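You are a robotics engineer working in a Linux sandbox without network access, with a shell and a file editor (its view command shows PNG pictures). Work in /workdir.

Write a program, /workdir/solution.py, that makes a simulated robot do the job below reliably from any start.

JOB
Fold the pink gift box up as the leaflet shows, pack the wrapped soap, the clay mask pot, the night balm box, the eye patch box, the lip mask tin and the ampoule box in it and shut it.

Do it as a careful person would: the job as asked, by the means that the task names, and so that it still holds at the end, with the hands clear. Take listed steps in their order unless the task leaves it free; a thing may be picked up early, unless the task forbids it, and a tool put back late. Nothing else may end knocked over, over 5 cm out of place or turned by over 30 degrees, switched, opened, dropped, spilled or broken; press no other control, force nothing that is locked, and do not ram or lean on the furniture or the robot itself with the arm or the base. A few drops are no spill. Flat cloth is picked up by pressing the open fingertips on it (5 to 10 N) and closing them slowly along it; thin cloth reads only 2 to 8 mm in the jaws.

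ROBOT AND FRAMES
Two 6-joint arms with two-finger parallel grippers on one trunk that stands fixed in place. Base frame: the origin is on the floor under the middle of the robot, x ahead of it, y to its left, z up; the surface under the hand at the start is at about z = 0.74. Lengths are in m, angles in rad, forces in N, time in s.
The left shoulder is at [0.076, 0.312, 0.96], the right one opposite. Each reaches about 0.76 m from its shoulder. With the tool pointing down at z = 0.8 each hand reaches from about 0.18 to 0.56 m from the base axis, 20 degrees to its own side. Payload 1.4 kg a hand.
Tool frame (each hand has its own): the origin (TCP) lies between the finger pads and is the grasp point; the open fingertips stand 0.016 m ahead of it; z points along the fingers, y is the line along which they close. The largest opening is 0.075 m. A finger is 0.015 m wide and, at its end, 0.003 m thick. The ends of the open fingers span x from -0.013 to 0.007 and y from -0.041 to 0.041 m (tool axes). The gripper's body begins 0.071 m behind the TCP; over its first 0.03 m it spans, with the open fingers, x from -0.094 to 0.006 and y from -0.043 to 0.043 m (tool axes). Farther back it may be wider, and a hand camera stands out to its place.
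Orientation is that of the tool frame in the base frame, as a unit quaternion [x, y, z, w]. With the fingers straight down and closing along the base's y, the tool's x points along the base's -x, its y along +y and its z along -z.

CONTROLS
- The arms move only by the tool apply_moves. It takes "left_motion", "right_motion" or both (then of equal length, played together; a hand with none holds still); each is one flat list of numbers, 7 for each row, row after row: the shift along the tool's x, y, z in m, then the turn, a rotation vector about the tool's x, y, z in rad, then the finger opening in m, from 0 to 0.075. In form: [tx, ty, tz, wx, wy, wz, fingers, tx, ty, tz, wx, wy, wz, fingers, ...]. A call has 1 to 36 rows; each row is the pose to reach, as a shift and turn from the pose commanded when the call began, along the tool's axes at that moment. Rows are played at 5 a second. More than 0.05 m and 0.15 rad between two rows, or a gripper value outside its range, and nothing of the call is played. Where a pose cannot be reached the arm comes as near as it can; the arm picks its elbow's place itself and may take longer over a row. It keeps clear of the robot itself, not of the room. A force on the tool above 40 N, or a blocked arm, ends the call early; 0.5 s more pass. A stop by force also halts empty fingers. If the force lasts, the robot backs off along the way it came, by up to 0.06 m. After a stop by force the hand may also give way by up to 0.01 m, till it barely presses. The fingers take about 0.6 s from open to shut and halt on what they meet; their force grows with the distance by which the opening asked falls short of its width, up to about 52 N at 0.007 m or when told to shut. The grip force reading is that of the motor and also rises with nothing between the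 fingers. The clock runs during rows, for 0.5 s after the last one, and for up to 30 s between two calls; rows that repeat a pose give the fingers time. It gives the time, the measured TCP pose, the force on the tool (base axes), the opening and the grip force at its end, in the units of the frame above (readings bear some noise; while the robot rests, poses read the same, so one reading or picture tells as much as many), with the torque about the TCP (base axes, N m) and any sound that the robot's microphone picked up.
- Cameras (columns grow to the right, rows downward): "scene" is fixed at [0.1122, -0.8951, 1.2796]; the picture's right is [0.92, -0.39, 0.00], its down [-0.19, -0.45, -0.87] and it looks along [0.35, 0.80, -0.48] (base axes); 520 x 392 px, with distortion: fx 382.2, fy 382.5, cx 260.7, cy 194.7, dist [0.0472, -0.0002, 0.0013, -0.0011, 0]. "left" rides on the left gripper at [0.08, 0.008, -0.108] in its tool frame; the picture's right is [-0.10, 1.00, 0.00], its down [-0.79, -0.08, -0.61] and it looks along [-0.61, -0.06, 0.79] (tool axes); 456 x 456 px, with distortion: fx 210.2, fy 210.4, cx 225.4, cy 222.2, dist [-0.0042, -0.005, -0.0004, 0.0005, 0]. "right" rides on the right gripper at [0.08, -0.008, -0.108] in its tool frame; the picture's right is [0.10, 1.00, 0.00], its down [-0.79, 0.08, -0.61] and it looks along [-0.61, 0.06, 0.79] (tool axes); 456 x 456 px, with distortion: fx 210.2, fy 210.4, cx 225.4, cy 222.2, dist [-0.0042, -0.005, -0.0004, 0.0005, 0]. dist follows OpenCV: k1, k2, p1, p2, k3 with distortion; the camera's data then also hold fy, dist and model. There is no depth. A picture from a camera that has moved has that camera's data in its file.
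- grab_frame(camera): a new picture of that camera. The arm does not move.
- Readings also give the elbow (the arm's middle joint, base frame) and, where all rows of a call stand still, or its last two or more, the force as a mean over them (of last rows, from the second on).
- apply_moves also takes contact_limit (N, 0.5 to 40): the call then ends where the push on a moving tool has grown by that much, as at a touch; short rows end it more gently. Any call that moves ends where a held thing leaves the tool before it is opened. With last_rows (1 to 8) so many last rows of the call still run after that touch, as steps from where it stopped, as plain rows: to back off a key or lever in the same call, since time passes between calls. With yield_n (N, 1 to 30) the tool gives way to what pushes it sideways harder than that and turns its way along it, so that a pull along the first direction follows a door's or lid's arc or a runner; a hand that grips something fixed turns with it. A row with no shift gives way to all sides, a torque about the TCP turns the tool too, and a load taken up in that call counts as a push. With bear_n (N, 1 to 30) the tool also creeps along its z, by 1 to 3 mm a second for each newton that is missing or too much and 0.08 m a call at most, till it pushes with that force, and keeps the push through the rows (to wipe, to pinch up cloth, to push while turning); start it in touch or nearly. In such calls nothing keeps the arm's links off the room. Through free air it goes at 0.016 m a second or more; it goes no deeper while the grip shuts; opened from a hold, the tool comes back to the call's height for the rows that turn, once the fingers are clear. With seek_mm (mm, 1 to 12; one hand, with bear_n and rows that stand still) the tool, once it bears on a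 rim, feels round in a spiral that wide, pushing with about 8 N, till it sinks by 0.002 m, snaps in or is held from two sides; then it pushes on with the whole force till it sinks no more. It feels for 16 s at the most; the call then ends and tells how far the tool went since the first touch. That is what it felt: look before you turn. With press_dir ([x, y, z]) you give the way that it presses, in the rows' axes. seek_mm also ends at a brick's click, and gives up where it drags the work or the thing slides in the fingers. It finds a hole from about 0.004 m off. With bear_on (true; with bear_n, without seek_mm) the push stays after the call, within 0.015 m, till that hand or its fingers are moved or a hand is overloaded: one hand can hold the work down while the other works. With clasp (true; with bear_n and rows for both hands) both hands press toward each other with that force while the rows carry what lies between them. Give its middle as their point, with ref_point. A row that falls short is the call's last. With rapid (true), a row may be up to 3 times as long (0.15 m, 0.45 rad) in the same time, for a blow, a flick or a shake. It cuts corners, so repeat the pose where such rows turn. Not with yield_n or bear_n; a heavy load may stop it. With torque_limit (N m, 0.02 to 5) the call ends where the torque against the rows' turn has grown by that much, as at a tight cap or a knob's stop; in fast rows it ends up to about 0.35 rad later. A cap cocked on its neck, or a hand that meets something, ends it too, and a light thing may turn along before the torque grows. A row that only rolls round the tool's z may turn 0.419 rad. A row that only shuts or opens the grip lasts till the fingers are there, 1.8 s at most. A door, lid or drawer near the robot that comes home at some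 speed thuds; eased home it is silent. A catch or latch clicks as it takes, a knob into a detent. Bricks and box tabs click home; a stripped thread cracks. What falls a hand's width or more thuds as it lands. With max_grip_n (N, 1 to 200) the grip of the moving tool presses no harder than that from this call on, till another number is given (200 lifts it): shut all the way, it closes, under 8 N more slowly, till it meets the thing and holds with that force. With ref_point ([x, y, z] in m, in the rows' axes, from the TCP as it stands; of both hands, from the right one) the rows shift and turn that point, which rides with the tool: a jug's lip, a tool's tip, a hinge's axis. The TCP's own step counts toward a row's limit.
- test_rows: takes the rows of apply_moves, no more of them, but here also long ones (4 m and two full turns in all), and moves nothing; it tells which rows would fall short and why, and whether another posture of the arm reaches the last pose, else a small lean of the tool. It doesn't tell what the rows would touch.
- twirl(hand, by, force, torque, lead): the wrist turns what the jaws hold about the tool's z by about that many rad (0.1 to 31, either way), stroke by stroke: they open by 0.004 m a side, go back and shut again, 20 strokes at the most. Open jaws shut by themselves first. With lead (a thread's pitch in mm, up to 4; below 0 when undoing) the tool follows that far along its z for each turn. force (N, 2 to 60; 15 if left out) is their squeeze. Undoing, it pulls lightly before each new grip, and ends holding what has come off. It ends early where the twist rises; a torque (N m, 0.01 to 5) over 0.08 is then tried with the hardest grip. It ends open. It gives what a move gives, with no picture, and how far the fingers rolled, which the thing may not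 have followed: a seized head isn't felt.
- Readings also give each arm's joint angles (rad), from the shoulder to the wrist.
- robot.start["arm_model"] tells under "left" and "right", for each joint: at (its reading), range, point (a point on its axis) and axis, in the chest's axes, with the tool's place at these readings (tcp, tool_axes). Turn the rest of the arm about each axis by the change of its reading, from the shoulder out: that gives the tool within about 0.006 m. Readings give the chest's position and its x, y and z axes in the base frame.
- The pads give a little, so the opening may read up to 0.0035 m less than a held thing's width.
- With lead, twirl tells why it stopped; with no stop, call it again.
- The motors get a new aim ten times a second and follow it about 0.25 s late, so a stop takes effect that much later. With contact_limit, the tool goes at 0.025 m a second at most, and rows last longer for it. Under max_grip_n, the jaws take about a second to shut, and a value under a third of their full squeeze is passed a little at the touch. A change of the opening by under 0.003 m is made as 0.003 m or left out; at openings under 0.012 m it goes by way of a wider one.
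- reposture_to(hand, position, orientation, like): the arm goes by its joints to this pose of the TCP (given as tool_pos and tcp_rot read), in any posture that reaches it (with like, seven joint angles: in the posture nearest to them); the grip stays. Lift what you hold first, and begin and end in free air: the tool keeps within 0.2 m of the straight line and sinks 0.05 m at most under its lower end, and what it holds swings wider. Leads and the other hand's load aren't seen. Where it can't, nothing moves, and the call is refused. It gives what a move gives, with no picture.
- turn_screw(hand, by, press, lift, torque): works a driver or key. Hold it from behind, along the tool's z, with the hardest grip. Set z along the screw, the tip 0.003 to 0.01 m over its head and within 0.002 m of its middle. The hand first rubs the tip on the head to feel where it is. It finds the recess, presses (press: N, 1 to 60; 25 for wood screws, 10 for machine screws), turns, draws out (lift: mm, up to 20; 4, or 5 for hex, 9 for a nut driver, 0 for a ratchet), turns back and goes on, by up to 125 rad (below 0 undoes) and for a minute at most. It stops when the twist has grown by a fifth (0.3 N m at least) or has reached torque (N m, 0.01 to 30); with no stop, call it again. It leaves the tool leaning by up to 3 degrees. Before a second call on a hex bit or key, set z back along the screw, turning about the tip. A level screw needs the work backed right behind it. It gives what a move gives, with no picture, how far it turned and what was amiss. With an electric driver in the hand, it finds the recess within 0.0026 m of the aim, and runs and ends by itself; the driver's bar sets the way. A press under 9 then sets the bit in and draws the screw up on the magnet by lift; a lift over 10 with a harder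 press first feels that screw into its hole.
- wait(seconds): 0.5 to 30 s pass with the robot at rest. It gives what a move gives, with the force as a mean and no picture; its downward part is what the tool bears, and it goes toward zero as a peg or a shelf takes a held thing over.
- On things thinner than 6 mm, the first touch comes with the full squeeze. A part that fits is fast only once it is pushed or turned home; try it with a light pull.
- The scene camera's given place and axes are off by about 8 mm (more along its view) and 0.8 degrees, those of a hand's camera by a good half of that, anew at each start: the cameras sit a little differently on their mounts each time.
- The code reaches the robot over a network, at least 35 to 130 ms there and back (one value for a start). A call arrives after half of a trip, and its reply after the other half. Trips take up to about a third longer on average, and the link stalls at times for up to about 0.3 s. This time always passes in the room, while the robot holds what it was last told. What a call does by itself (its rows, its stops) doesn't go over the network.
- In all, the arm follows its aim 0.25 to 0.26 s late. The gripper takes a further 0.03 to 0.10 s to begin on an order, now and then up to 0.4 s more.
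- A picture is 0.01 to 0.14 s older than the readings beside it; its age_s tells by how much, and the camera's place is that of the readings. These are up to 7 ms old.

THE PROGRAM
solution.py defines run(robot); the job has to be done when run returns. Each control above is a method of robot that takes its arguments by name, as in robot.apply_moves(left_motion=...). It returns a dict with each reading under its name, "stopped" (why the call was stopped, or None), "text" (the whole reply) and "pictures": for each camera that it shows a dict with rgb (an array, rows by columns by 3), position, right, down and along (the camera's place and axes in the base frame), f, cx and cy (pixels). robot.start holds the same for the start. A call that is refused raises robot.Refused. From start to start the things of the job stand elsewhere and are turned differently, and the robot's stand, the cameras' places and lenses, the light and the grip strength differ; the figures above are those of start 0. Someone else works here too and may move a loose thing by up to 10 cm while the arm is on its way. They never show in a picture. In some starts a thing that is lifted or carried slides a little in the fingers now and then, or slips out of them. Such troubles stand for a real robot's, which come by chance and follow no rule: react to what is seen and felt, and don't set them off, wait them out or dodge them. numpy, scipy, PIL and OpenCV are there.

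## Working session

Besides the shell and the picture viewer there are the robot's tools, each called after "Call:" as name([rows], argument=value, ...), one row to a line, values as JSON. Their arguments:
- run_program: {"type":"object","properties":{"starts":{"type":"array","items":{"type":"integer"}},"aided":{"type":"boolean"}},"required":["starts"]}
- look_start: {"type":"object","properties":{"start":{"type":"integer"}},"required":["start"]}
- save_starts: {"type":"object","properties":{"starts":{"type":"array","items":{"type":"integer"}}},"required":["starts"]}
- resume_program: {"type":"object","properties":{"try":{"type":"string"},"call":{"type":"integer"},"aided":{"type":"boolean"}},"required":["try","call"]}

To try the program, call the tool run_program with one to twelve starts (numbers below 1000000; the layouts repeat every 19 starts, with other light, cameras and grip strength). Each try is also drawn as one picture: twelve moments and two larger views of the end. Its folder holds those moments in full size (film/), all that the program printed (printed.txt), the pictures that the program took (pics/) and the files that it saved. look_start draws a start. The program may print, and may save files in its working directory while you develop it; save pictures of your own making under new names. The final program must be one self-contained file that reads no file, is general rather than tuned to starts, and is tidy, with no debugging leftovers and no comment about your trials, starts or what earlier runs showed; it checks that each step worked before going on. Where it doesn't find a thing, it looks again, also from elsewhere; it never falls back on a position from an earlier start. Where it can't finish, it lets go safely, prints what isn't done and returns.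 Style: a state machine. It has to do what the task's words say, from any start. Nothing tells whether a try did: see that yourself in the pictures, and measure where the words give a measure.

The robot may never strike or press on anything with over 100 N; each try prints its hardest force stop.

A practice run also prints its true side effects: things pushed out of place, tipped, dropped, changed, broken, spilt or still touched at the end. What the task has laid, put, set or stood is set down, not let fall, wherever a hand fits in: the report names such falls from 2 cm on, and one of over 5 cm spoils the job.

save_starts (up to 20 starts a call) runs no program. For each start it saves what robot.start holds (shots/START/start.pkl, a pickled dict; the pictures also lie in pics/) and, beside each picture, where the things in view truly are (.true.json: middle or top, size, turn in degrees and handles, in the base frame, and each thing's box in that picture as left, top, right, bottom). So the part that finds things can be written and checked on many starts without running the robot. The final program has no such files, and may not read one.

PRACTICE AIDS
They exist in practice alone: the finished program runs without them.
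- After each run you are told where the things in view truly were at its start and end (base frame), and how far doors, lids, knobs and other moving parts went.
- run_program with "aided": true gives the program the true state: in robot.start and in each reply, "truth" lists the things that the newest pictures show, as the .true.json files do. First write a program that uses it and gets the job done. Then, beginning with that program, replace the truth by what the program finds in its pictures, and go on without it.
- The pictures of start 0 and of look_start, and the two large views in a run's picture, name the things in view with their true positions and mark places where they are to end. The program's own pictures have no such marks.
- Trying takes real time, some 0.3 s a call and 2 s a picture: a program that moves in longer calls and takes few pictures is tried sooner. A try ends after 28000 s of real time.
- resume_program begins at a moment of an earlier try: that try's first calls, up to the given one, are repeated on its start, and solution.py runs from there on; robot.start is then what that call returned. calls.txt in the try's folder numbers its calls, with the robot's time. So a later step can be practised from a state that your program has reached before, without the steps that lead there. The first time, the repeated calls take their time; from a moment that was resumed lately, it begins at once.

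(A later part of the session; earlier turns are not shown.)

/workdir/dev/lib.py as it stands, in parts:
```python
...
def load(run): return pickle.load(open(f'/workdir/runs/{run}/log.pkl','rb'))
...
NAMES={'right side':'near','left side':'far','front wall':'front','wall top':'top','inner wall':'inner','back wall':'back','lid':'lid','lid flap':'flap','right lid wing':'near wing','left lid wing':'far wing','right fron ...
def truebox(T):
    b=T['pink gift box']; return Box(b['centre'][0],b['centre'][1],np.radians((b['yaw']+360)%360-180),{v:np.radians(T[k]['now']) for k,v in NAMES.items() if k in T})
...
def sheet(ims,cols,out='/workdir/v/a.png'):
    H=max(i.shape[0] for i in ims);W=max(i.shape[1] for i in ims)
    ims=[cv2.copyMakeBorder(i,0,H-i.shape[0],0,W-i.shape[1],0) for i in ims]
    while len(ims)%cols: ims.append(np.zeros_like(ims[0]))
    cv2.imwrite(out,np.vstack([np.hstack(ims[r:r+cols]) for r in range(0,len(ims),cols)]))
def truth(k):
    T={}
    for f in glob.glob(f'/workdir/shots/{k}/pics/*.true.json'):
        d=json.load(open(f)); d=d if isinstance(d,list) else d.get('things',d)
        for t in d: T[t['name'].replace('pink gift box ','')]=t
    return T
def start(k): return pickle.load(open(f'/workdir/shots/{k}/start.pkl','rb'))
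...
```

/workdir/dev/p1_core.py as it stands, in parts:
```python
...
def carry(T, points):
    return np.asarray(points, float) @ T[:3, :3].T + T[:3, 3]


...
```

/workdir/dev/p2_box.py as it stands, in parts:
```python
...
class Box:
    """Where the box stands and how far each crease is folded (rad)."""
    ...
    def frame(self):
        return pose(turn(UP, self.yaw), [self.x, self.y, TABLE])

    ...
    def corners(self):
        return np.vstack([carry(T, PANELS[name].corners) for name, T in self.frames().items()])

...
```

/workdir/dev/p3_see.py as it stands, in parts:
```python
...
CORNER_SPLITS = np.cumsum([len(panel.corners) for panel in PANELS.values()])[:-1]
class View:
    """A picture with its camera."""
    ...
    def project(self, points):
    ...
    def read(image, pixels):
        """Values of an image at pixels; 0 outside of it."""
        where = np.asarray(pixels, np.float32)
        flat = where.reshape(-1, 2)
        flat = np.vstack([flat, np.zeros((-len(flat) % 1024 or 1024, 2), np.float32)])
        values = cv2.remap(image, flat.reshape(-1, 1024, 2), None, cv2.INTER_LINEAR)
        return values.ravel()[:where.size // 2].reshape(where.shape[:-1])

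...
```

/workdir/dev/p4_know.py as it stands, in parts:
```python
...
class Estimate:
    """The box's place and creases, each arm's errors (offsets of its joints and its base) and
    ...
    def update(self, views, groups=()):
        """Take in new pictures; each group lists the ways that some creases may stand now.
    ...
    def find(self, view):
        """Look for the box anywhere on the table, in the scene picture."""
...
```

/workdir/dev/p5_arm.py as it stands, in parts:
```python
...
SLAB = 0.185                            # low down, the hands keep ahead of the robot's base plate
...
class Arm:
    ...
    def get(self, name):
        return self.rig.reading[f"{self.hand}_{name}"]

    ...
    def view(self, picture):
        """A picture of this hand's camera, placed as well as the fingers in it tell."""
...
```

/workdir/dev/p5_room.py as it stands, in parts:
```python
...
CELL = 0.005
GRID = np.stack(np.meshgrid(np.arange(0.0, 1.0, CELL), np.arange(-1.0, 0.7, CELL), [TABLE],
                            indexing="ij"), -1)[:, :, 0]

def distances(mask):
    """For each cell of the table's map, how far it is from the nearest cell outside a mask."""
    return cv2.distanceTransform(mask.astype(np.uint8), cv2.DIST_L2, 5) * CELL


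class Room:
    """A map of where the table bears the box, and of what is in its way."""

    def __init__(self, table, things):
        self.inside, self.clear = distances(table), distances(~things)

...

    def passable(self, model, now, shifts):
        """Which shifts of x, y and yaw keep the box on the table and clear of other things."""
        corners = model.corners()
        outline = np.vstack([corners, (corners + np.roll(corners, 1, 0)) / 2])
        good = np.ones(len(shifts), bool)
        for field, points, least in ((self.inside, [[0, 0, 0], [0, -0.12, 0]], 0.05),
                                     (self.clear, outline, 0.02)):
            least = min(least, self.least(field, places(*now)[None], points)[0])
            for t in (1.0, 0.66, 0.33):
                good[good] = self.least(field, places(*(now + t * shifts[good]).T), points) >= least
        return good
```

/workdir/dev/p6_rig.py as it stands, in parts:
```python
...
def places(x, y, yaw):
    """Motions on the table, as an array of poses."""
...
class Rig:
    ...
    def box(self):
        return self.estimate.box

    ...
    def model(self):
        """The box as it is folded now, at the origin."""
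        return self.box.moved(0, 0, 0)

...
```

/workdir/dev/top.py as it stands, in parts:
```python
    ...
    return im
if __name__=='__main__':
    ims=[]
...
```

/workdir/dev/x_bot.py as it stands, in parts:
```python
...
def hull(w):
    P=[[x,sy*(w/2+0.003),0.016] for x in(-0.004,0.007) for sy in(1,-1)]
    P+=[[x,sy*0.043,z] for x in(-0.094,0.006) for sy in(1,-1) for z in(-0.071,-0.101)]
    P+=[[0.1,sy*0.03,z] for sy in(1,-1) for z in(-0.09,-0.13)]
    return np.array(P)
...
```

```bash
cd /workdir; cat dev/p3_see.py
```

```text
# ---------------------------------------------------------------- pictures

PINK = 0.13                             # card is pinker than this, the table and greys are not
PINK_STEP = 0.55                        # from the table to the card
CORNER_SPLITS = np.cumsum([len(panel.corners) for panel in PANELS.values()])[:-1]


class View:
    """A picture with its camera."""

    def __init__(self, picture, camera="scene"):
        self.camera, self.gain = camera, np.eye(6)      # how the estimated errors move the camera
        R = np.column_stack([picture["right"], picture["down"], picture["along"]])
        self.pose = pose(Rotation.from_matrix(R).as_matrix(), picture["position"])
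        self.given = self.pose
        self.pivot = self.pose[:3, 3]       # the point about which the pose is in doubt
        self.focal = np.array([picture["f"], picture.get("fy", picture["f"])])
        self.centre = np.array([picture["cx"], picture["cy"]])
        self.dist = np.array(picture.get("dist", np.zeros(5)), float)
        self.rgb = np.asarray(picture["rgb"])[..., :3]
        logs = np.log(cv2.GaussianBlur(self.rgb.astype(np.float32), (0, 0), 0.7) + 4)
        self.light = logs.mean(2)
        self.pink = logs[..., 0] + logs[..., 2] - 2 * logs[..., 1]
        self.free = np.ones(self.light.shape, np.float32)   # 0 where the robot is in the way
        self.votes = None

    def hide(self, points, margin):
        """Leave out the part of the picture that a convex body covers."""
        hull = cv2.convexHull(self.project(points).round().astype(np.int32))
        cv2.fillConvexPoly(self.free, hull, 0)
        cv2.polylines(self.free, [hull], True, 0, 2 * margin)

    def project(self, points):
        local = (np.asarray(points, float) - self.pose[:3, 3]) @ self.pose[:3, :3]
        depth = np.maximum(local[..., 2], 0.01)
        x, y = local[..., 0] / depth, local[..., 1] / depth
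        k1, k2, p1, p2, _ = self.dist
        r2 = np.minimum(x * x + y * y, 2.5)
        grow = 1 + k1 * r2 + k2 * r2 * r2
        bent = np.stack([x * grow + 2 * p1 * x * y + p2 * (r2 + 2 * x * x),
                         y * grow + 2 * p2 * x * y + p1 * (r2 + 2 * y * y)], -1)
        return bent * self.focal + self.centre

    def rays(self, pixels):
        (fx, fy), (cx, cy) = self.focal, self.centre
        flat = cv2.undistortPoints(np.asarray(pixels, float).reshape(-1, 1, 2),
                                   np.array([[fx, 0, cx], [0, fy, cy], [0, 0, 1]]), self.dist)
        return np.c_[flat[:, 0], np.ones(len(flat))] @ self.pose[:3, :3].T

    def slope(self, points, normals):
        """How far each point moves along a picture direction for a step along x, y, z."""
        local = (points - self.pose[:3, 3]) @ self.pose[:3, :3]
        across = normals * self.focal / local[:, 2:]
        along = -(across * local[:, :2]).sum(1) / local[:, 2]
        return np.c_[across, along] @ self.pose[:3, :3].T

    def cover(self, box):
        """How well the box covers what is pink, and leaves the table bare."""
        if self.votes is None:
            votes = np.interp(self.pink, [-0.15, -0.07, 0.14, 0.24], [-1, -0.3, -0.3, 1])
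            self.votes = (votes * self.free)[::2, ::2].astype(np.float32)
        mask = np.zeros(self.votes.shape, np.uint8)
        corners = (self.project(box.corners()) * 4).round().astype(np.int32)
        for polygon in np.split(corners, CORNER_SPLITS):
            cv2.fillConvexPoly(mask, polygon, 1, shift=3)
        return float(self.votes[mask > 0].sum())

    def correct(self, twist):
        self.pose = twisted(self.given, twist, self.pivot)

    @staticmethod
    def read(image, pixels):
        """Values of an image at pixels; 0 outside of it."""
        where = np.asarray(pixels, np.float32)
        flat = where.reshape(-1, 2)
        flat = np.vstack([flat, np.zeros((-len(flat) % 1024 or 1024, 2), np.float32)])
        values = cv2.remap(image, flat.reshape(-1, 1024, 2), None, cv2.INTER_LINEAR)
        return values.ravel()[:where.size // 2].reshape(where.shape[:-1])

    def across(self, image, pixels, normals, offsets):
        """Profiles of an image across edges, smoothed along them."""
        lines = pixels[:, None] + offsets[None, :, None] * normals[:, None]
        beside = normals[:, None, ::-1] * [1, -1]
        return sum(self.read(image, lines + k * beside) for k in (-1.5, 0, 1.5)) / 3


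def spaced(a, b, spacing=0.006):
    count = int(np.linalg.norm(b - a) / spacing)
    return [a + (b - a) * (i + 1) / (count + 1) for i in range(count)]


def blank_marks():
    """Points round each panel, and points on the creases and slits, which show as lines while
    the card is flat there. For each: its panel, the panel across the line or -1, its place in
    the flat blank and its outward direction."""
    names, marks = list(PANELS), []
    for k, (name, panel) in enumerate(PANELS.items()):
        for a, b, n in zip(panel.corners, np.roll(panel.corners, -1, 0), panel.normals):
            marks += [(k, -1, p, n) for p in spaced(a, b)]
            if name not in ("floor", "top", "inner") and n @ panel.out < -0.99:
                marks += [(k, names.index(panel.parent), p, n) for p in spaced(a, b)]
            elif "ear" in name and n[0] * a[0] < -0.09:
                marks += [(k, names.index(name.split()[1]), p + 0.00075 * n, n)
                          for p in spaced(a, b, 0.004)]
    return [np.array(column) for column in zip(*marks)]


MARKS = blank_marks()


class Edges:
    """The box's edges and lines as a camera should see them."""

    def __init__(self, view, box):
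        frames = box.frames()
        owner, other, flat, outward = MARKS
        placed = np.array(list(frames.values()))
        T, line = placed[owner], other >= 0
        points = np.einsum("nij,nj->ni", T[:, :3, :3], flat) + T[:, :3, 3]
        outward, faces = np.einsum("nij,nj->ni", T[:, :3, :3], outward), T[:, :3, 2]
        pixels = view.project(points)
        along = view.project(points + 0.001 * np.cross(faces, outward)) - pixels
        normals = along[:, ::-1] * [1, -1] / (np.linalg.norm(along, axis=1)[:, None] + 1e-9)
        slope = view.slope(points, normals)
        sign = np.where((slope * outward).sum(1) < 0, -1, 1)[:, None]
        normals, slope = normals * sign, slope * sign
        side = np.where(line[:, None], view.pose[:3, 3] - points, slope)
        points = points + 0.5 * CARD * faces * np.sign((side * faces).sum(1))[:, None]
        seen = ((view.read(view.free, pixels) > 0.99) & (np.linalg.norm(along, axis=1) > 0.08)
                & ((points - view.pose[:3, 3]) @ view.pose[:3, 2] > 0.03)
                & (~line | (np.abs(T - placed[other]).max((1, 2)) < 0.08)))
        owner, other, line = owner[seen], other[seen], line[seen]
        points, pixels, normals = points[seen], pixels[seen], normals[seen]
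        inner, outer, beyond = (
            first_hit(frames, view.pose[:3, 3], view.rays(pixels + k * normals))
            if len(pixels) else owner for k in (-1.5, 1.5, 5.0))
        level = (outer >= 0) & (np.abs((placed[outer, :3, 2] * placed[owner, :3, 2]).sum(1)) > 0.95)
        keep = np.where(line, beyond == other,
                        (inner == owner) & ~level & ((outer < 0) == (beyond < 0)))
        self.owner, self.points, self.normals = owner[keep], points[keep], normals[keep]
        self.line, self.outline = line[keep], (~line & (outer < 0))[keep]
        self.view, self.frames, self.pixels = view, frames, view.project(self.points)

    def strengths(self, reach):
        """How much the picture looks like each edge, at offsets up to reach pixels."""
        view = self.view
        offsets = np.arange(-reach - 4, reach + 4.1, 0.5)
        pink, light, free = (view.across(image, self.pixels, self.normals, offsets)
                             for image in (view.pink, view.light, view.free))
        count = len(offsets) - 16

        def near(values, first, last):
            return sum(values[:, 8 + k:8 + k + count] for k in range(first, last + 1)) / (
                last - first + 1)
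        inside, outside = near(pink, -6, -2), near(pink, 2, 6)
        outline = (near(pink, -4, -1) - near(pink, 1, 4)) / PINK_STEP
        outline *= (inside > PINK) & (outside < PINK)
        outline *= near(light, 2, 6) > near(light, -6, -2) - 0.45
        step = [near(v, -3, -1) - near(v, 1, 3) - (near(v, -6, -4) - near(v, -3, -1)
                + near(v, 1, 3) - near(v, 4, 6)) * 2 / 3 for v in (light, pink)]
        fold = np.minimum(np.hypot(step[0] / 0.2, step[1] / 0.4), 1.2)
        line = np.tanh((near(light, -8, -5) + near(light, 5, 8) - 2 * near(light, -2, 2)) / 0.12)
        on_card = np.minimum(inside, outside) > PINK
        strength = np.where(self.outline[:, None], outline,
                            np.where(self.line[:, None], line, fold) * on_card)
        return offsets[8:-8], strength * (near(free, -8, 8) > 0.99)

    def match(self, reach):
        """For each edge the offset at which the picture shows it, and how surely."""
        offsets, strength = self.strengths(reach)
        best = np.argmax(strength * np.exp(-0.5 * (offsets / reach) ** 2), 1)
        rows = np.arange(len(best))
        for _ in range(2):
            best = np.clip(best, 1, len(offsets) - 2)
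            best += np.argmax([strength[rows, best + k] for k in (-1, 0, 1)], 0) - 1
        best = np.clip(best, 1, len(offsets) - 2)
        a, b, c = (strength[rows, best + k] for k in (-1, 0, 1))
        peak = np.clip(0.5 * (a - c) / np.minimum(a - 2 * b + c, -1e-6), -1, 1)
        sure = np.clip((b - 0.25) / 0.3, 0, 1) * np.where(self.outline, 1.0, 0.5)
        return offsets[best] + 0.5 * peak, sure

    def evidence(self):
        """How well the edges are borne out where they are expected."""
        best = np.clip(self.strengths(2)[1].max(1, initial=0), 0, 1)
        return float((best - 0.3)[~self.line].sum())

    def slopes(self, box, creases):
        """How the edges move in the picture with the box's x, y, yaw and creases,
        and with the camera."""
        slope = self.view.slope(self.points, self.normals)
        columns = [slope[:, 0], slope[:, 1],
                   np.cross(self.points - [box.x, box.y, 0], slope)[:, 2]]
        for name in creases:
            T, panel = self.frames[name], PANELS[name]
            moves = CARRIES[name][self.owner]
            lever = np.cross(self.points - carry(T, panel.hinge), slope)
            columns.append(moves * (lever @ (T[:3, :3] @ panel.axis)))
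        return np.column_stack(columns), -np.c_[slope, np.cross(self.points - self.view.pivot, slope)]


def robust_step(J, miss, sure, prior, offset, reach):
    """Least-squares step that heeds stray matches less and less."""
    step = np.zeros(len(prior))
    for scale in np.geomspace(reach, max(0.2 * reach, 0.7), 5):
        weight = sure / (1 + ((miss - J @ step) / scale) ** 2) ** 2
        normal = (J.T * weight) @ J + prior
        step = np.linalg.solve(normal, J.T @ (weight * miss) - prior @ offset)
    return step, normal, weight


def finger_outline(width):
    """The fingers' outline as the hand's camera sees it: points in the tool frame, the
    direction of the outline there, and on which side the background is."""
    outer, inner = np.arange(0.009, -0.05, -0.004), np.arange(0.009, -0.03, -0.004)
    thick = np.interp(-outer, [-0.0098, 0.0135, 0.05], [0.002, 0.0061, 0.0211])
    pad = np.interp(-inner, [-0.0098, 0.002, 0.03], [-0.0004, -0.0002, 0.0017])
    lines, sides = [], []
    for s in (1, -1):
        lines += [np.c_[np.full(len(outer), 0.007), s * (width / 2 + thick), outer],
                  np.c_[0.93 * inner - 0.0163, s * (width / 2 + pad), inner]]
        sides += [s] * len(outer) + [-s] * len(inner)
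    return np.vstack(lines), np.vstack([np.gradient(a, axis=0) for a in lines]), np.array(sides)


def fit_mount(picture, tool, width):
    """How the camera truly sits on the hand, from the fingers in its picture: a twist in the
    tool frame, and the share of their outline that was found."""
    view = View(picture)
    view.pose = view.given = inverse(tool) @ view.pose
    view.pivot = view.given[:3, 3]
    bright = np.exp(view.light / 2)
    points, along, sides = finger_outline(width)
    prior, twist = np.diag(np.repeat([0.004, 0.007], 3) ** -2.0), np.zeros(6)
    for reach in (18, 10, 6, 3, 3):
        pixels = view.project(points)
        normals = (view.project(points + 0.1 * along) - pixels)[:, ::-1] * [1, -1]
        normals *= (np.sign(normals[:, 0]) * sides / np.linalg.norm(normals, axis=1))[:, None]
        offsets = np.arange(-reach - 2, reach + 2.1, 0.25)
        line = view.across(bright, pixels, normals, offsets)
        rise = line[:, 16:] + line[:, 12:-4] - line[:, 4:-12] - line[:, :-16]
        slope = view.slope(points, normals)
        step, _, weight = robust_step(
            -np.c_[slope, np.cross(points - view.pivot, slope)], offsets[8:-8][rise.argmax(1)],
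            np.clip(rise.max(1) / 3 - 0.3, 0, 1), prior, twist, reach)
        twist += step
        view.correct(twist)
    return twist, float(weight.mean())


def hide_gripper(view, tool, width):
    """Leave a hand's own gripper out of its camera's picture."""
    for s in (1, -1):
        finger = np.array([[0.007, 0.002, 0.016], [-0.004, -0.001, 0.016], [0.007, 0.024, -0.056],
                           [-0.05, 0.0, -0.035], [0.007, 0.0, -0.056]])
        view.hide(carry(tool, (finger + [0, width / 2, 0]) * [1, s, 1]), 4)
    view.hide(carry(tool, [[0.007, y, z] for y in (-0.2, 0.2) for z in (-0.055, -0.13)]), 4)
```

```bash
cd /workdir; python3 - <<'EOF'
exec(open('/workdir/dev/lib.py').read())
ims=[]
for k in (0,3,8,9,15,18):
    s=start(k); ims.append(s['pictures']['scene']['rgb'][...,::-1].copy())
sheet(ims,3)
for k in range(19):
    s=start(k); T=truth(k); b=T['pink gift box']; t=T.get('goods tray'); l=T.get('gift box leaflet')
    print(k,np.array(s['pictures']['scene']['position']).round(2),'box',b['centre'][:2],(b['yaw']+360)%360-180,'tray',t and (t['centre'][:2],t['yaw']),'leaf',l and (l['centre'][:2],l['yaw']),[n for n in T if n not in NAMES and 'box' not in n and n not in('wrapped soap','clay mask pot','lip mask tin','goods tray')])
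EOF
```

```text
0 [ 0.11 -0.9   1.28] box [0.423, -0.202] 4.0 tray None leaf None ['inside']
1 [ 0.07 -0.85  1.29] box [0.417, -0.141] 0.0 tray ([0.558, 0.167], -88.0) leaf None ['inside']
2 [-0.22 -1.58  1.32] box [0.385, -0.135] -29.0 tray None leaf None ['inside']
3 [ 0.06 -1.37  1.27] box [0.382, -0.294] 20.0 tray None leaf None ['inside']
4 [ 0.2  -1.    1.35] box [0.374, -0.272] -15.0 tray None leaf None ['inside']
5 [-0.16 -1.22  1.22] box [0.446, -0.199] -4.0 tray ([0.512, 0.2], -81.0) leaf None ['inside']
6 [-0.03 -1.3   1.25] box [0.356, -0.243] 1.0 tray None leaf None ['inside']
7 [-0.04 -0.97  1.2 ] box [0.457, -0.307] 5.0 tray None leaf None ['inside']
8 [-0.02 -0.81  1.1 ] box [0.49, -0.119] -23.0 tray None leaf None ['inside']
9 [ 0.05 -0.96  1.3 ] box [0.409, -0.27] -7.0 tray ([0.518, 0.08], -98.0) leaf None ['inside']
10 [-0.04 -0.91  1.17] box [0.428, -0.233] -14.0 tray None leaf None ['inside']
11 [ 0.02 -0.93  1.15] box [0.401, -0.216] 13.0 tray None leaf None ['inside']
12 [ 0.09 -0.88  1.18] box [0.396, -0.145] -6.0 tray None leaf None ['inside']
13 [-0.12 -0.88  1.14] box [0.437, -0.239] -14.0 tray None leaf None ['inside']
14 [ 0.01 -1.09  1.42] box [0.397, -0.091] 1.0 tray None leaf None ['inside']
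15 [ 0.15 -0.91  1.31] box [0.496, -0.226] -4.0 tray None leaf None ['inside']
16 [ 0.01 -0.97  1.28] box [0.386, -0.267] -21.0 tray None leaf None ['inside']
17 [-0.01 -0.81  1.31] box [0.413, -0.183] 0.0 tray None leaf None ['inside']
18 [-0.06 -0.96  1.13] box [0.317, -0.258] 4.0 tray ([0.47, 0.085], -100.0) leaf None ['inside']
```

View /workdir/v/a.png

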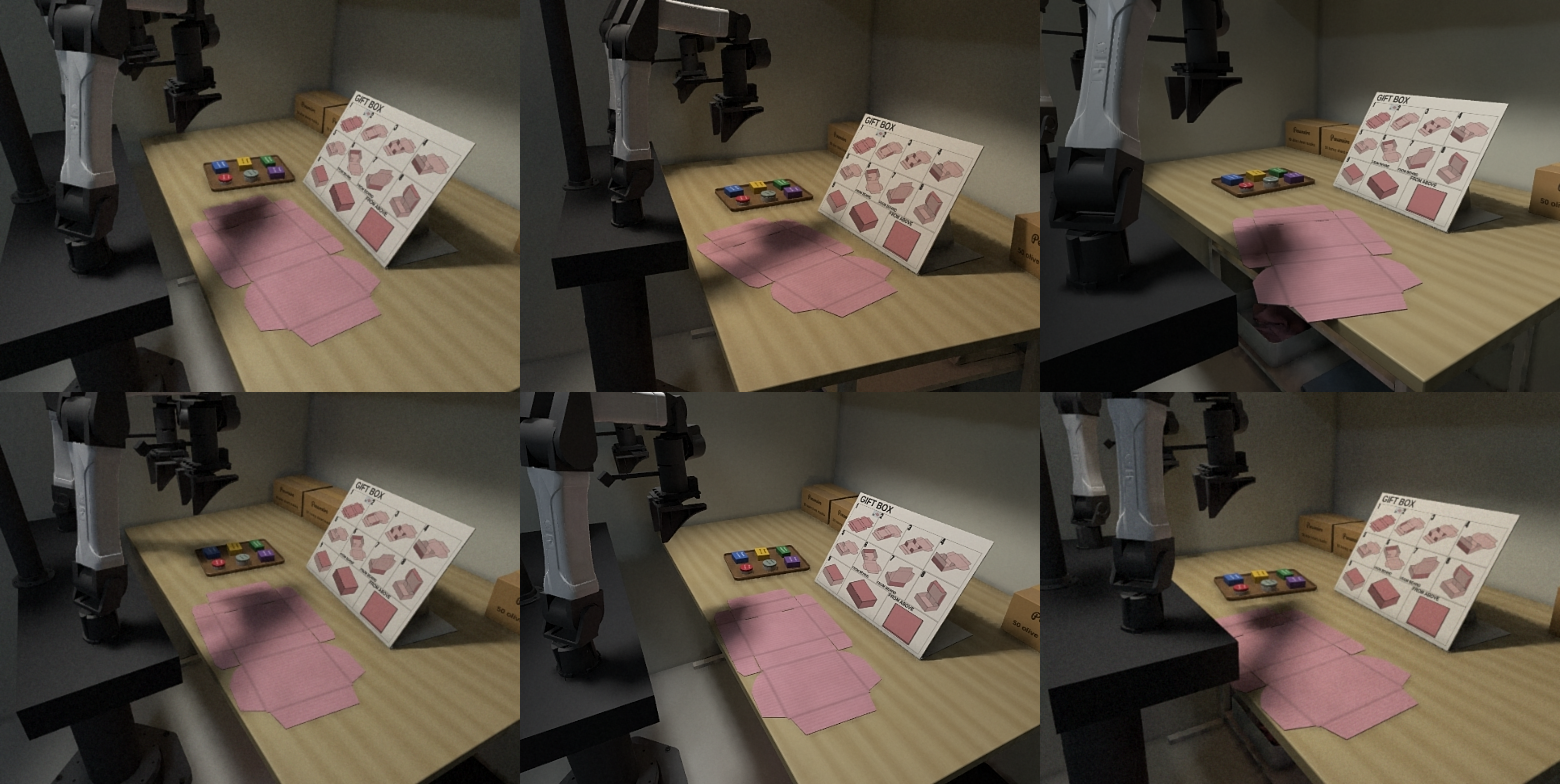

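```bash
cd /workdir; cat > /tmp/room.py <<'EOF'
exec(open('/workdir/dev/lib.py').read())
def prep(k):
    s=start(k); v=View(s['pictures']['scene']); E=Estimate(); b=truebox(truth(k)); c=carry(b.frame(),[0,-0.002,0]); 
    E.find(v); E.update([v]); return v,E.box
if __name__=='__main__':
    P=[prep(k) for k in range(19)]; pickle.dump([(start(k)['pictures']['scene'],v.pose,(b.x,b.y,b.yaw)) for k,(v,b) in enumerate(P)],open('/tmp/prep.pkl','wb'))
    ims=[]
    for k,(v,b) in enumerate(P):
        px=v.project(GRID); logs=np.log(cv2.GaussianBlur(v.rgb.astype(np.float32),(0,0),1.0)+2)
        L=np.stack([v.read(logs[...,c].copy(),px) for c in range(3)],-1)
        ch=np.stack([L[...,0]-L[...,1],L[...,2]-L[...,1]],-1); light=L.mean(-1)
        pink=ch.sum(-1); d=np.hypot(GRID[...,0]-b.x-0.05,GRID[...,1]-b.y+0.05)
        ring=(d<0.3)&(pink<0)&(light>2)&(GRID[...,0]>b.x-0.05); med=np.median(ch[ring],0); ml=np.median(light[ring])
        rel=ch-med
        im=np.stack([128+rel[...,1]*300,128+(light-ml)*60,128+rel[...,0]*400],-1).clip(0,255).astype(np.uint8)
        ims.append(im[::-1,::-1].copy()); print(k,med,round(float(ml),2))
    sheet(ims,4)
EOF
python3 /tmp/room.py
```

```text
0 [ 0.116 -0.305] 4.77
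1 [ 0.132 -0.351] 4.66
2 [ 0.14  -0.355] 4.9
3 [ 0.157 -0.352] 4.76
4 [ 0.162 -0.328] 4.77
5 [ 0.123 -0.328] 4.71
6 [ 0.121 -0.319] 4.73
7 [ 0.123 -0.308] 4.67
8 [ 0.115 -0.314] 4.85
9 [ 0.118 -0.319] 4.75
10 [ 0.12  -0.393] 4.88
11 [ 0.139 -0.322] 4.72
12 [ 0.125 -0.316] 4.79
13 [ 0.08  -0.277] 4.76
14 [ 0.15  -0.357] 4.84
15 [ 0.117 -0.303] 4.84
16 [ 0.15  -0.345] 4.82
17 [ 0.089 -0.285] 4.84
18 [ 0.137 -0.344] 4.8
```

View /workdir/v/a.png

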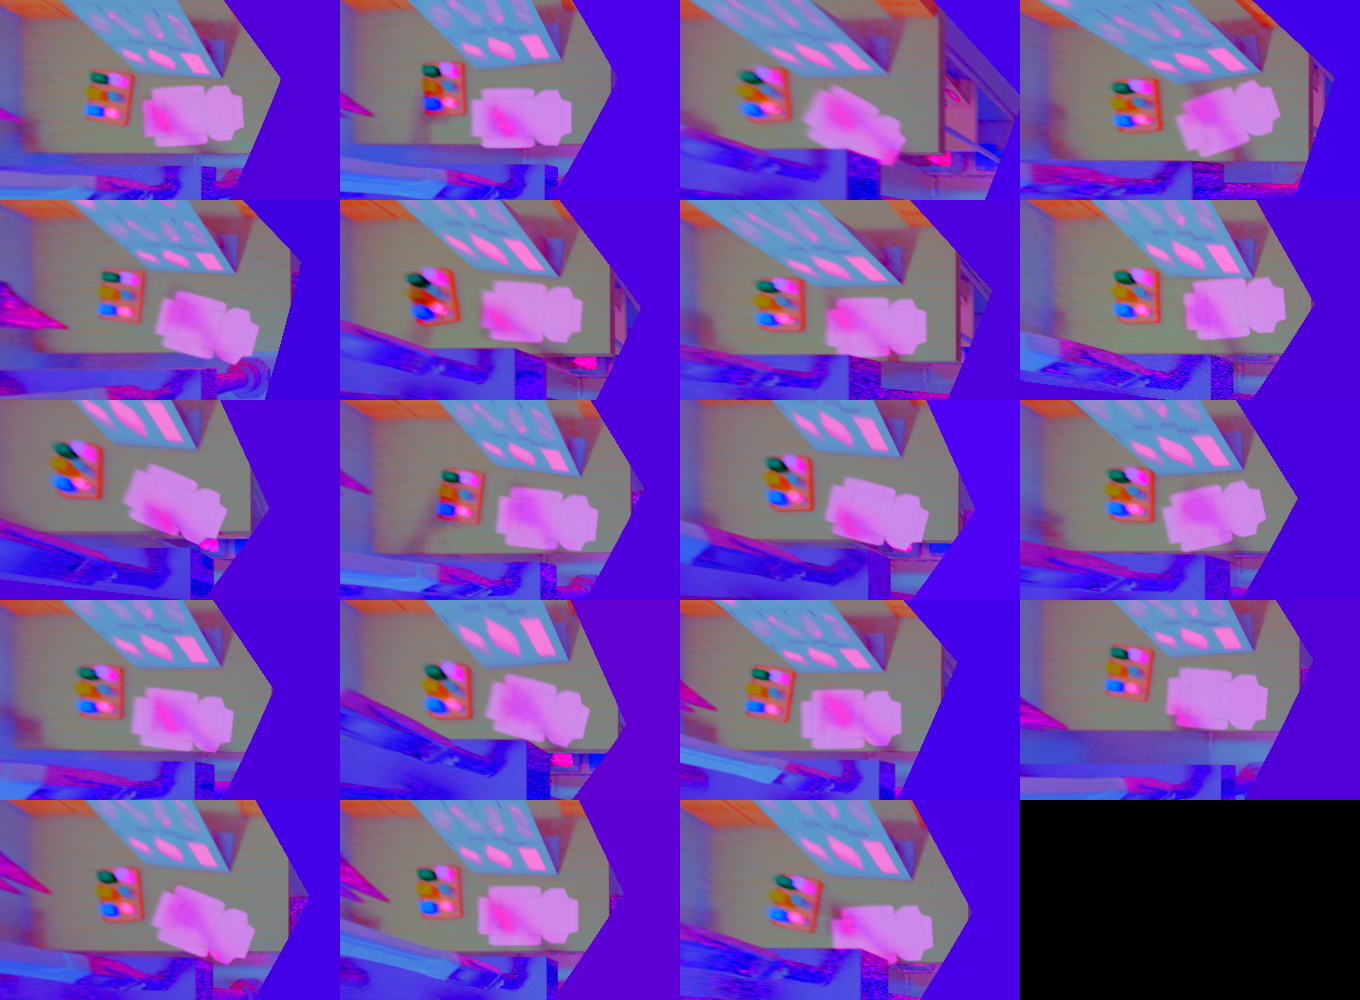

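```bash
cd /workdir; python3 - <<'EOF'
s=open('dev/p5_room.py').read()
old=s[s.index('    def __init__(self, table, things):'):s.index('    @staticmethod\n    def least')]
new='''    def __init__(self, view, box):
        """From a picture of the whole table, whose colour is that round the box."""
        pixels, card = view.project(GRID), np.zeros(GRID.shape[:2], np.uint8)
        for polygon in np.split(cells(box.corners())[:, ::-1], CORNER_SPLITS):
            cv2.fillConvexPoly(card, polygon, 1)
        tint, light, off = view.read(view.tint, pixels), view.read(view.light, pixels), distances(1 - card)
        ring = (off > 0.015) & (off < 0.1) & (light > 2) & (GRID[..., 0] > box.x - 0.05)
        self.tint = np.median(tint[ring], 0)
        odd, dark = np.linalg.norm(tint - self.tint, axis=-1), np.median(light[ring]) - light
        wood = opened((odd < 0.08) & (dark < 0.6), 5)
        count, labels = cv2.connectedComponents(wood | (off < 0.025))
        wood &= labels == labels[tuple(cells([box.x, box.y]))]
        table = np.zeros_like(card)
        cv2.fillConvexPoly(table, cv2.convexHull(cv2.findNonZero(wood)), 1)
        self.inside = distances(table) - CELL
        things = opened((odd > 0.14) & (off > 0.02) & (self.inside > 0.02) & (dark < 1.0), 5)
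        self.clear = distances((things == 0) & (GRID[..., 0] > SLAB - 0.015))

'''
s=s.replace(old,new)
s=s.replace('''def distances(mask):''','''def cells(points):
    return ((np.asarray(points)[..., :2] - GRID[0, 0, :2]) / CELL).round().astype(np.int32)


def opened(mask, size):
    return cv2.morphologyEx(mask.astype(np.uint8), cv2.MORPH_OPEN, np.ones((size, size), np.uint8))


def distances(mask):''')
open('dev/p5_room.py','w').write(s)
s=open('dev/p3_see.py').read()
s=s.replace('''        self.pink = logs[..., 0] + logs[..., 2] - 2 * logs[..., 1]
''','''        self.tint = logs[..., ::2] - logs[..., 1:2]         # red and blue against green
        self.pink = self.tint.sum(2)
''')
s=s.replace('''        return values.ravel()[:where.size // 2].reshape(where.shape[:-1])''','''        values = values.reshape(-1, *image.shape[2:])[:where.size // 2]
        return values.reshape(where.shape[:-1] + image.shape[2:])''')
open('dev/p3_see.py','w').write(s)
EOF
cat > /tmp/room2.py <<'EOF'
exec(open('/workdir/dev/lib.py').read())
XE=[.235,.28,.25,.2,.238,.229,.198,.226,.34,.24,.308,.244,.247,.25,.238,.34,.244,.247,.177]
ims=[]
for k,(pic,T,b) in enumerate(pickle.load(open('/tmp/prep.pkl','rb'))):
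    v=View(pic); v.pose=T; b=Box(*b); R=Room(v,b)
    im=v.read(v.rgb.astype(np.float32),v.project(GRID))[...,::-1].astype(np.uint8).copy()
    im[(R.inside>-0.001)&(R.inside<0.004)]=(0,255,0); im[(R.clear>0)&(R.clear<0.008)]=(0,0,255)
    j=cells([0,b.y])[1]; print(k,round(np.argmax(R.inside[:,j]>0)*CELL-XE[k],3),end='; ')
    ims.append(im[::-1,::-1].copy())
sheet(ims,4)
EOF
python3 /tmp/room2.py
```

```text
0 0.0; 1 0.005; 2 0.0; 3 0.0; 4 0.007; 5 0.011; 6 0.012; 7 0.014; 8 0.005; 9 -0.005; 10 -0.003; 11 0.006; 12 -0.002; 13 0.025; 14 0.007; 15 0.01; 16 0.001; 17 0.003; 18 0.043; 
```

View /workdir/v/a.png

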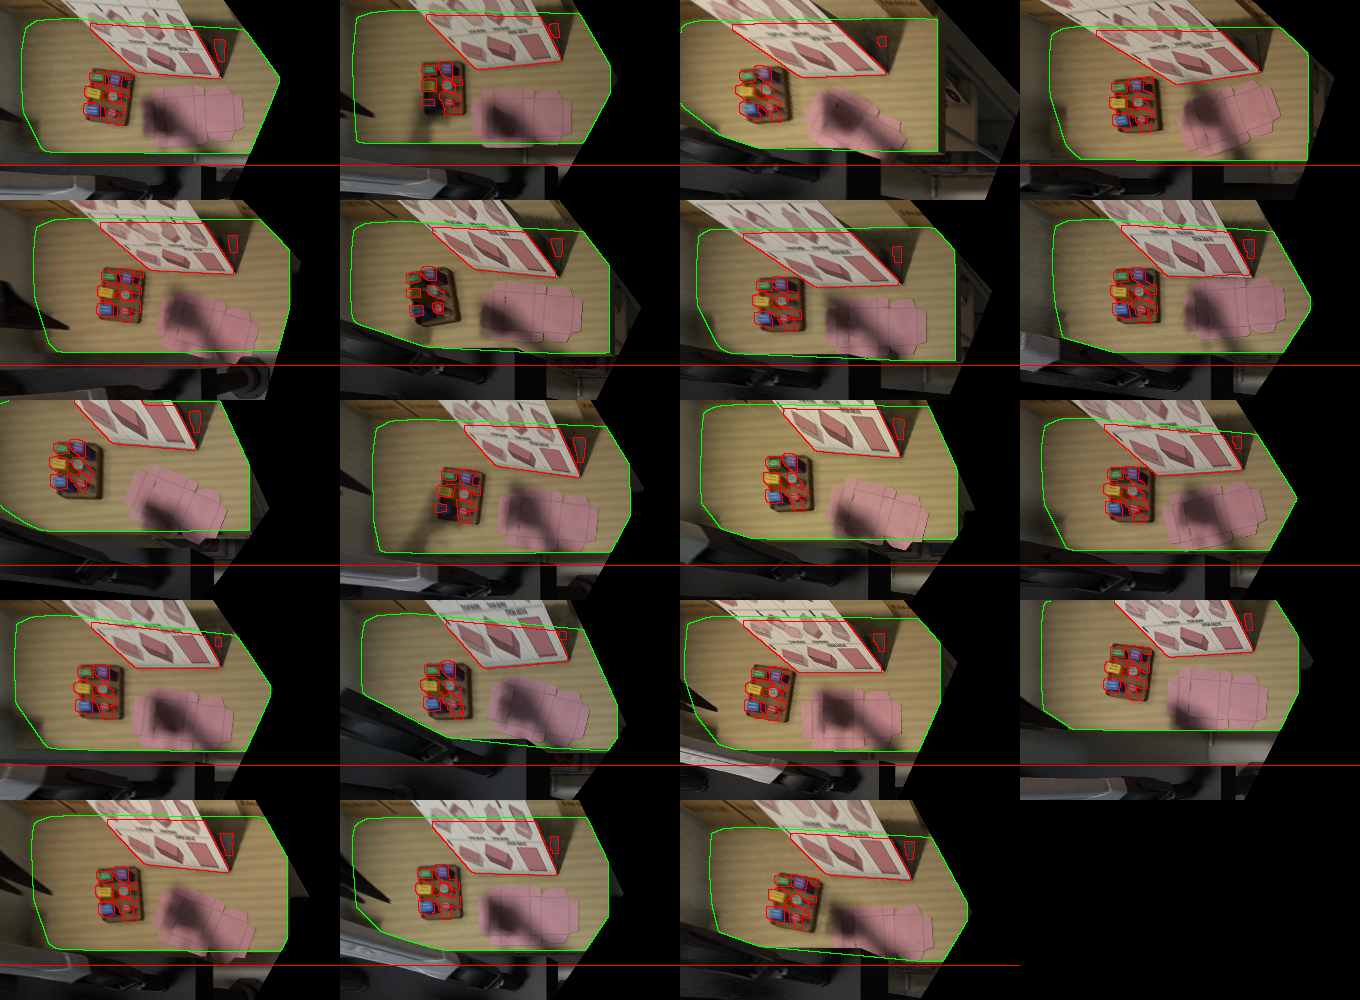

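```bash
cd /workdir; python3 - <<'EOF'
s=open('dev/p5_room.py').read()
old=s[s.index('        wood = opened('):s.index('    @staticmethod\n    def least')]
new='''        wood = opened((odd < 0.08) & (dark < 0.6), 5)
        labels = cv2.connectedComponents(wood | (off < 0.025))[1]
        wood &= labels == labels[tuple(cells([box.x, box.y]))]
        self.inside = distances(hull(wood)) - CELL
        count, labels = cv2.connectedComponents(
            opened((odd > 0.15) & (off > 0.02) & (self.inside > 0.02), 4))
        things = sum(hull(labels == k) for k in range(1, count)) + (GRID[..., 0] < SLAB - 0.015)
        self.clear = distances(things == 0)

'''
s=s.replace(old,new)
s=s.replace('''def distances(mask):''','''def hull(mask):
    filled = np.zeros(mask.shape, np.uint8)
    if mask.any():
        cv2.fillConvexPoly(filled, cv2.convexHull(cv2.findNonZero(mask.astype(np.uint8))), 1)
    return filled


def distances(mask):''')
s=s.replace('''        tint, light, off = view.read(view.tint, pixels), view.read(view.light, pixels), distances(1 - card)
''','''        tint, light = view.read(view.tint, pixels), view.read(view.light, pixels)
        off = distances(card == 0)
''').replace('''        self.tint = np.median(tint[ring], 0)
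        odd, dark = np.linalg.norm(tint - self.tint, axis=-1), np.median(light[ring]) - light
''','''        odd = np.linalg.norm(tint - np.median(tint[ring], 0), axis=-1)
        dark = np.median(light[ring]) - light
''')
open('dev/p5_room.py','w').write(s)
EOF
python3 /tmp/room2.py
```

```text
0 0.0; 1 0.005; 2 0.0; 3 0.0; 4 0.007; 5 0.011; 6 0.012; 7 0.014; 8 0.005; 9 -0.005; 10 -0.003; 11 0.006; 12 -0.002; 13 0.025; 14 0.007; 15 0.01; 16 0.001; 17 0.003; 18 0.043; 
```

View /workdir/v/a.png

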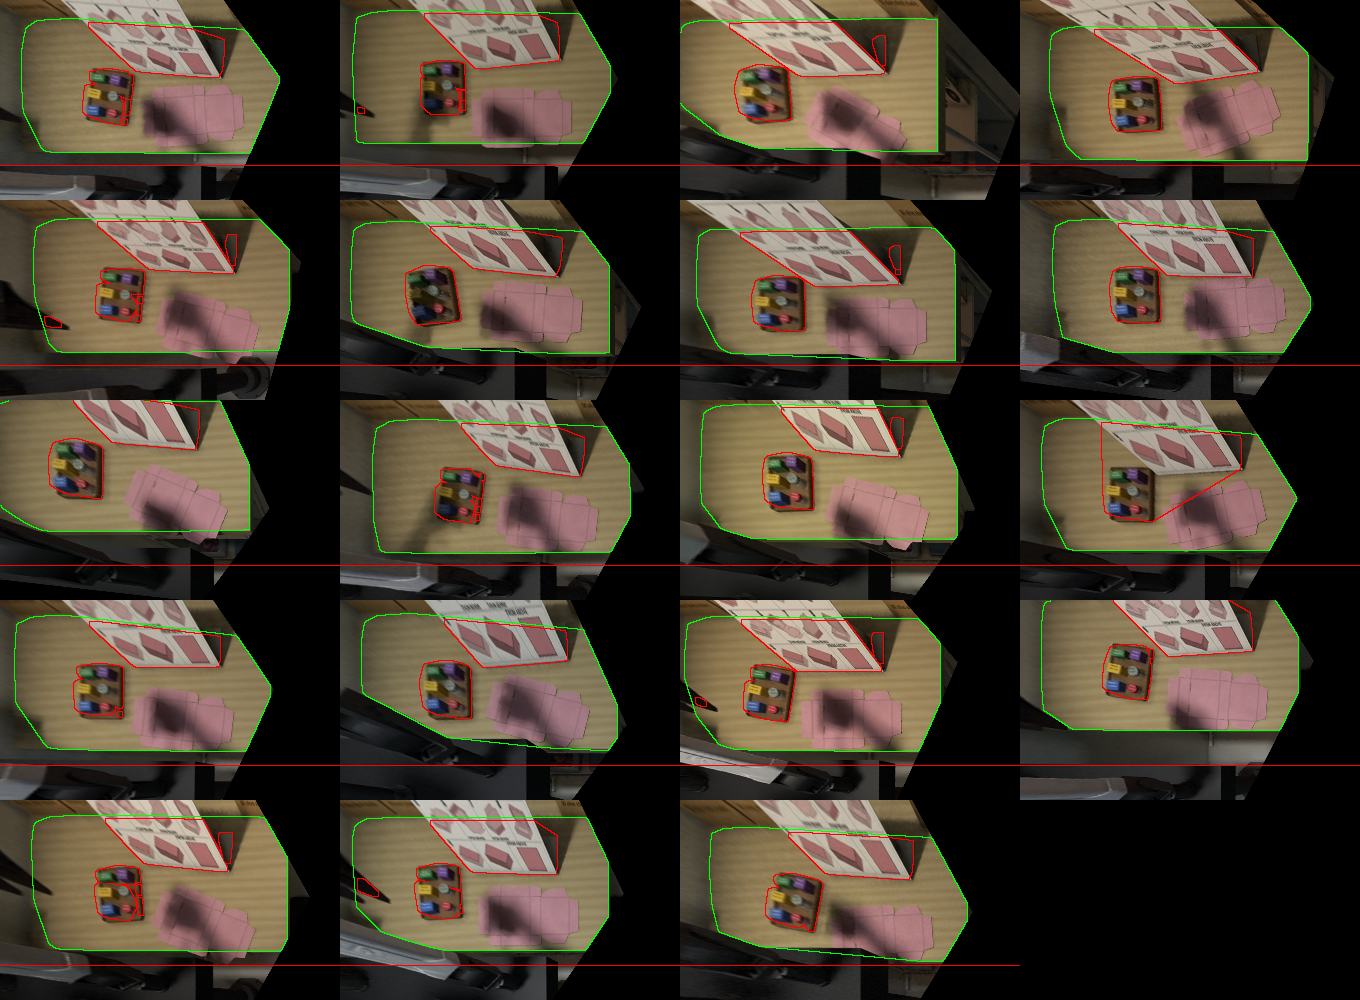

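```bash
cd /workdir; python3 - <<'EOF'
exec(open('/workdir/dev/lib.py').read())
L=load('051_start5'); print([(k,v) for k,v in L[409]['last'].items() if 'sound' in k or 'hear' in k],[(k,v) for k,v in L[410]['last'].items() if 'sound' in k or 'hear' in k]); print(L[409]['last']['text'][-300:])
EOF
cp -r dev /workdir/dev_bak1
python3 - <<'EOF'
s=open('/workdir/dev/p5_room.py').read()
old=s[s.index('        count, labels = cv2.connectedComponents(\n'):s.index('    @staticmethod\n    def least')]
s=s.replace(old,'''        things = opened((odd > 0.15) & (off > 0.015) & (self.inside > 0.02), 3)
        things = cv2.morphologyEx(things, cv2.MORPH_CLOSE, np.ones((9, 9), np.uint8))
        self.clear = distances((things == 0) & (GRID[..., 0] > SLAB - 0.03))

''')
old=s[s.index('def hull(mask)'):s.index('def distances')]
s=s.replace(old,'')
s=s.replace('''        self.inside = distances(hull(wood)) - CELL
''','''        table = cv2.fillConvexPoly(np.zeros_like(card), cv2.convexHull(cv2.findNonZero(wood)), 1)
        self.inside = distances(table) - CELL
''')
old=s[s.index('    def passable'):]
s=s.replace(old,'''    def leeway(self, model, T):
        """How far the box stays from other things, for each of some places of it."""
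        corners = model.corners()
        return self.least(self.clear, T, np.vstack([corners, (corners + np.roll(corners, 1, 0)) / 2]))

    def passable(self, model, now, shifts):
        """Which shifts of x, y and yaw keep the box on the table and clear of other things."""
        good = np.ones(len(shifts), bool)
        for measure, least in ((lambda T: self.least(self.inside, T, [[0, 0, 0], [0, -0.1, 0]]), 0.05),
                               (lambda T: self.leeway(model, T), 0.02)):
            least = min(least, measure(places(*now)[None])[0])
            for t in (1.0, 0.66, 0.33):
                good[good] = measure(places(*(now + t * shifts[good]).T)) >= least
        return good
''')
open('/workdir/dev/p5_room.py','w').write(s)
EOF
```

```text
[('heard', 'click, click')] [('heard', 'click, click')]
joint angles: [0.415, 0.731, 0.0, 1.564, 0.92, 1.55, 1.805]
right_elbow: [0.24, -0.2209, 1.1558]
left joints allow a turn about the tool's z of: [3.142, -1.047]
chest position: [-0.0003, 0.0001, 0.9598]
chest axes: [[1.0, 0.0, 0.0005], [0.0, 1.0, -0.0001], [-0.0005, 0.0001, 1.0]]
heard: click, click
```

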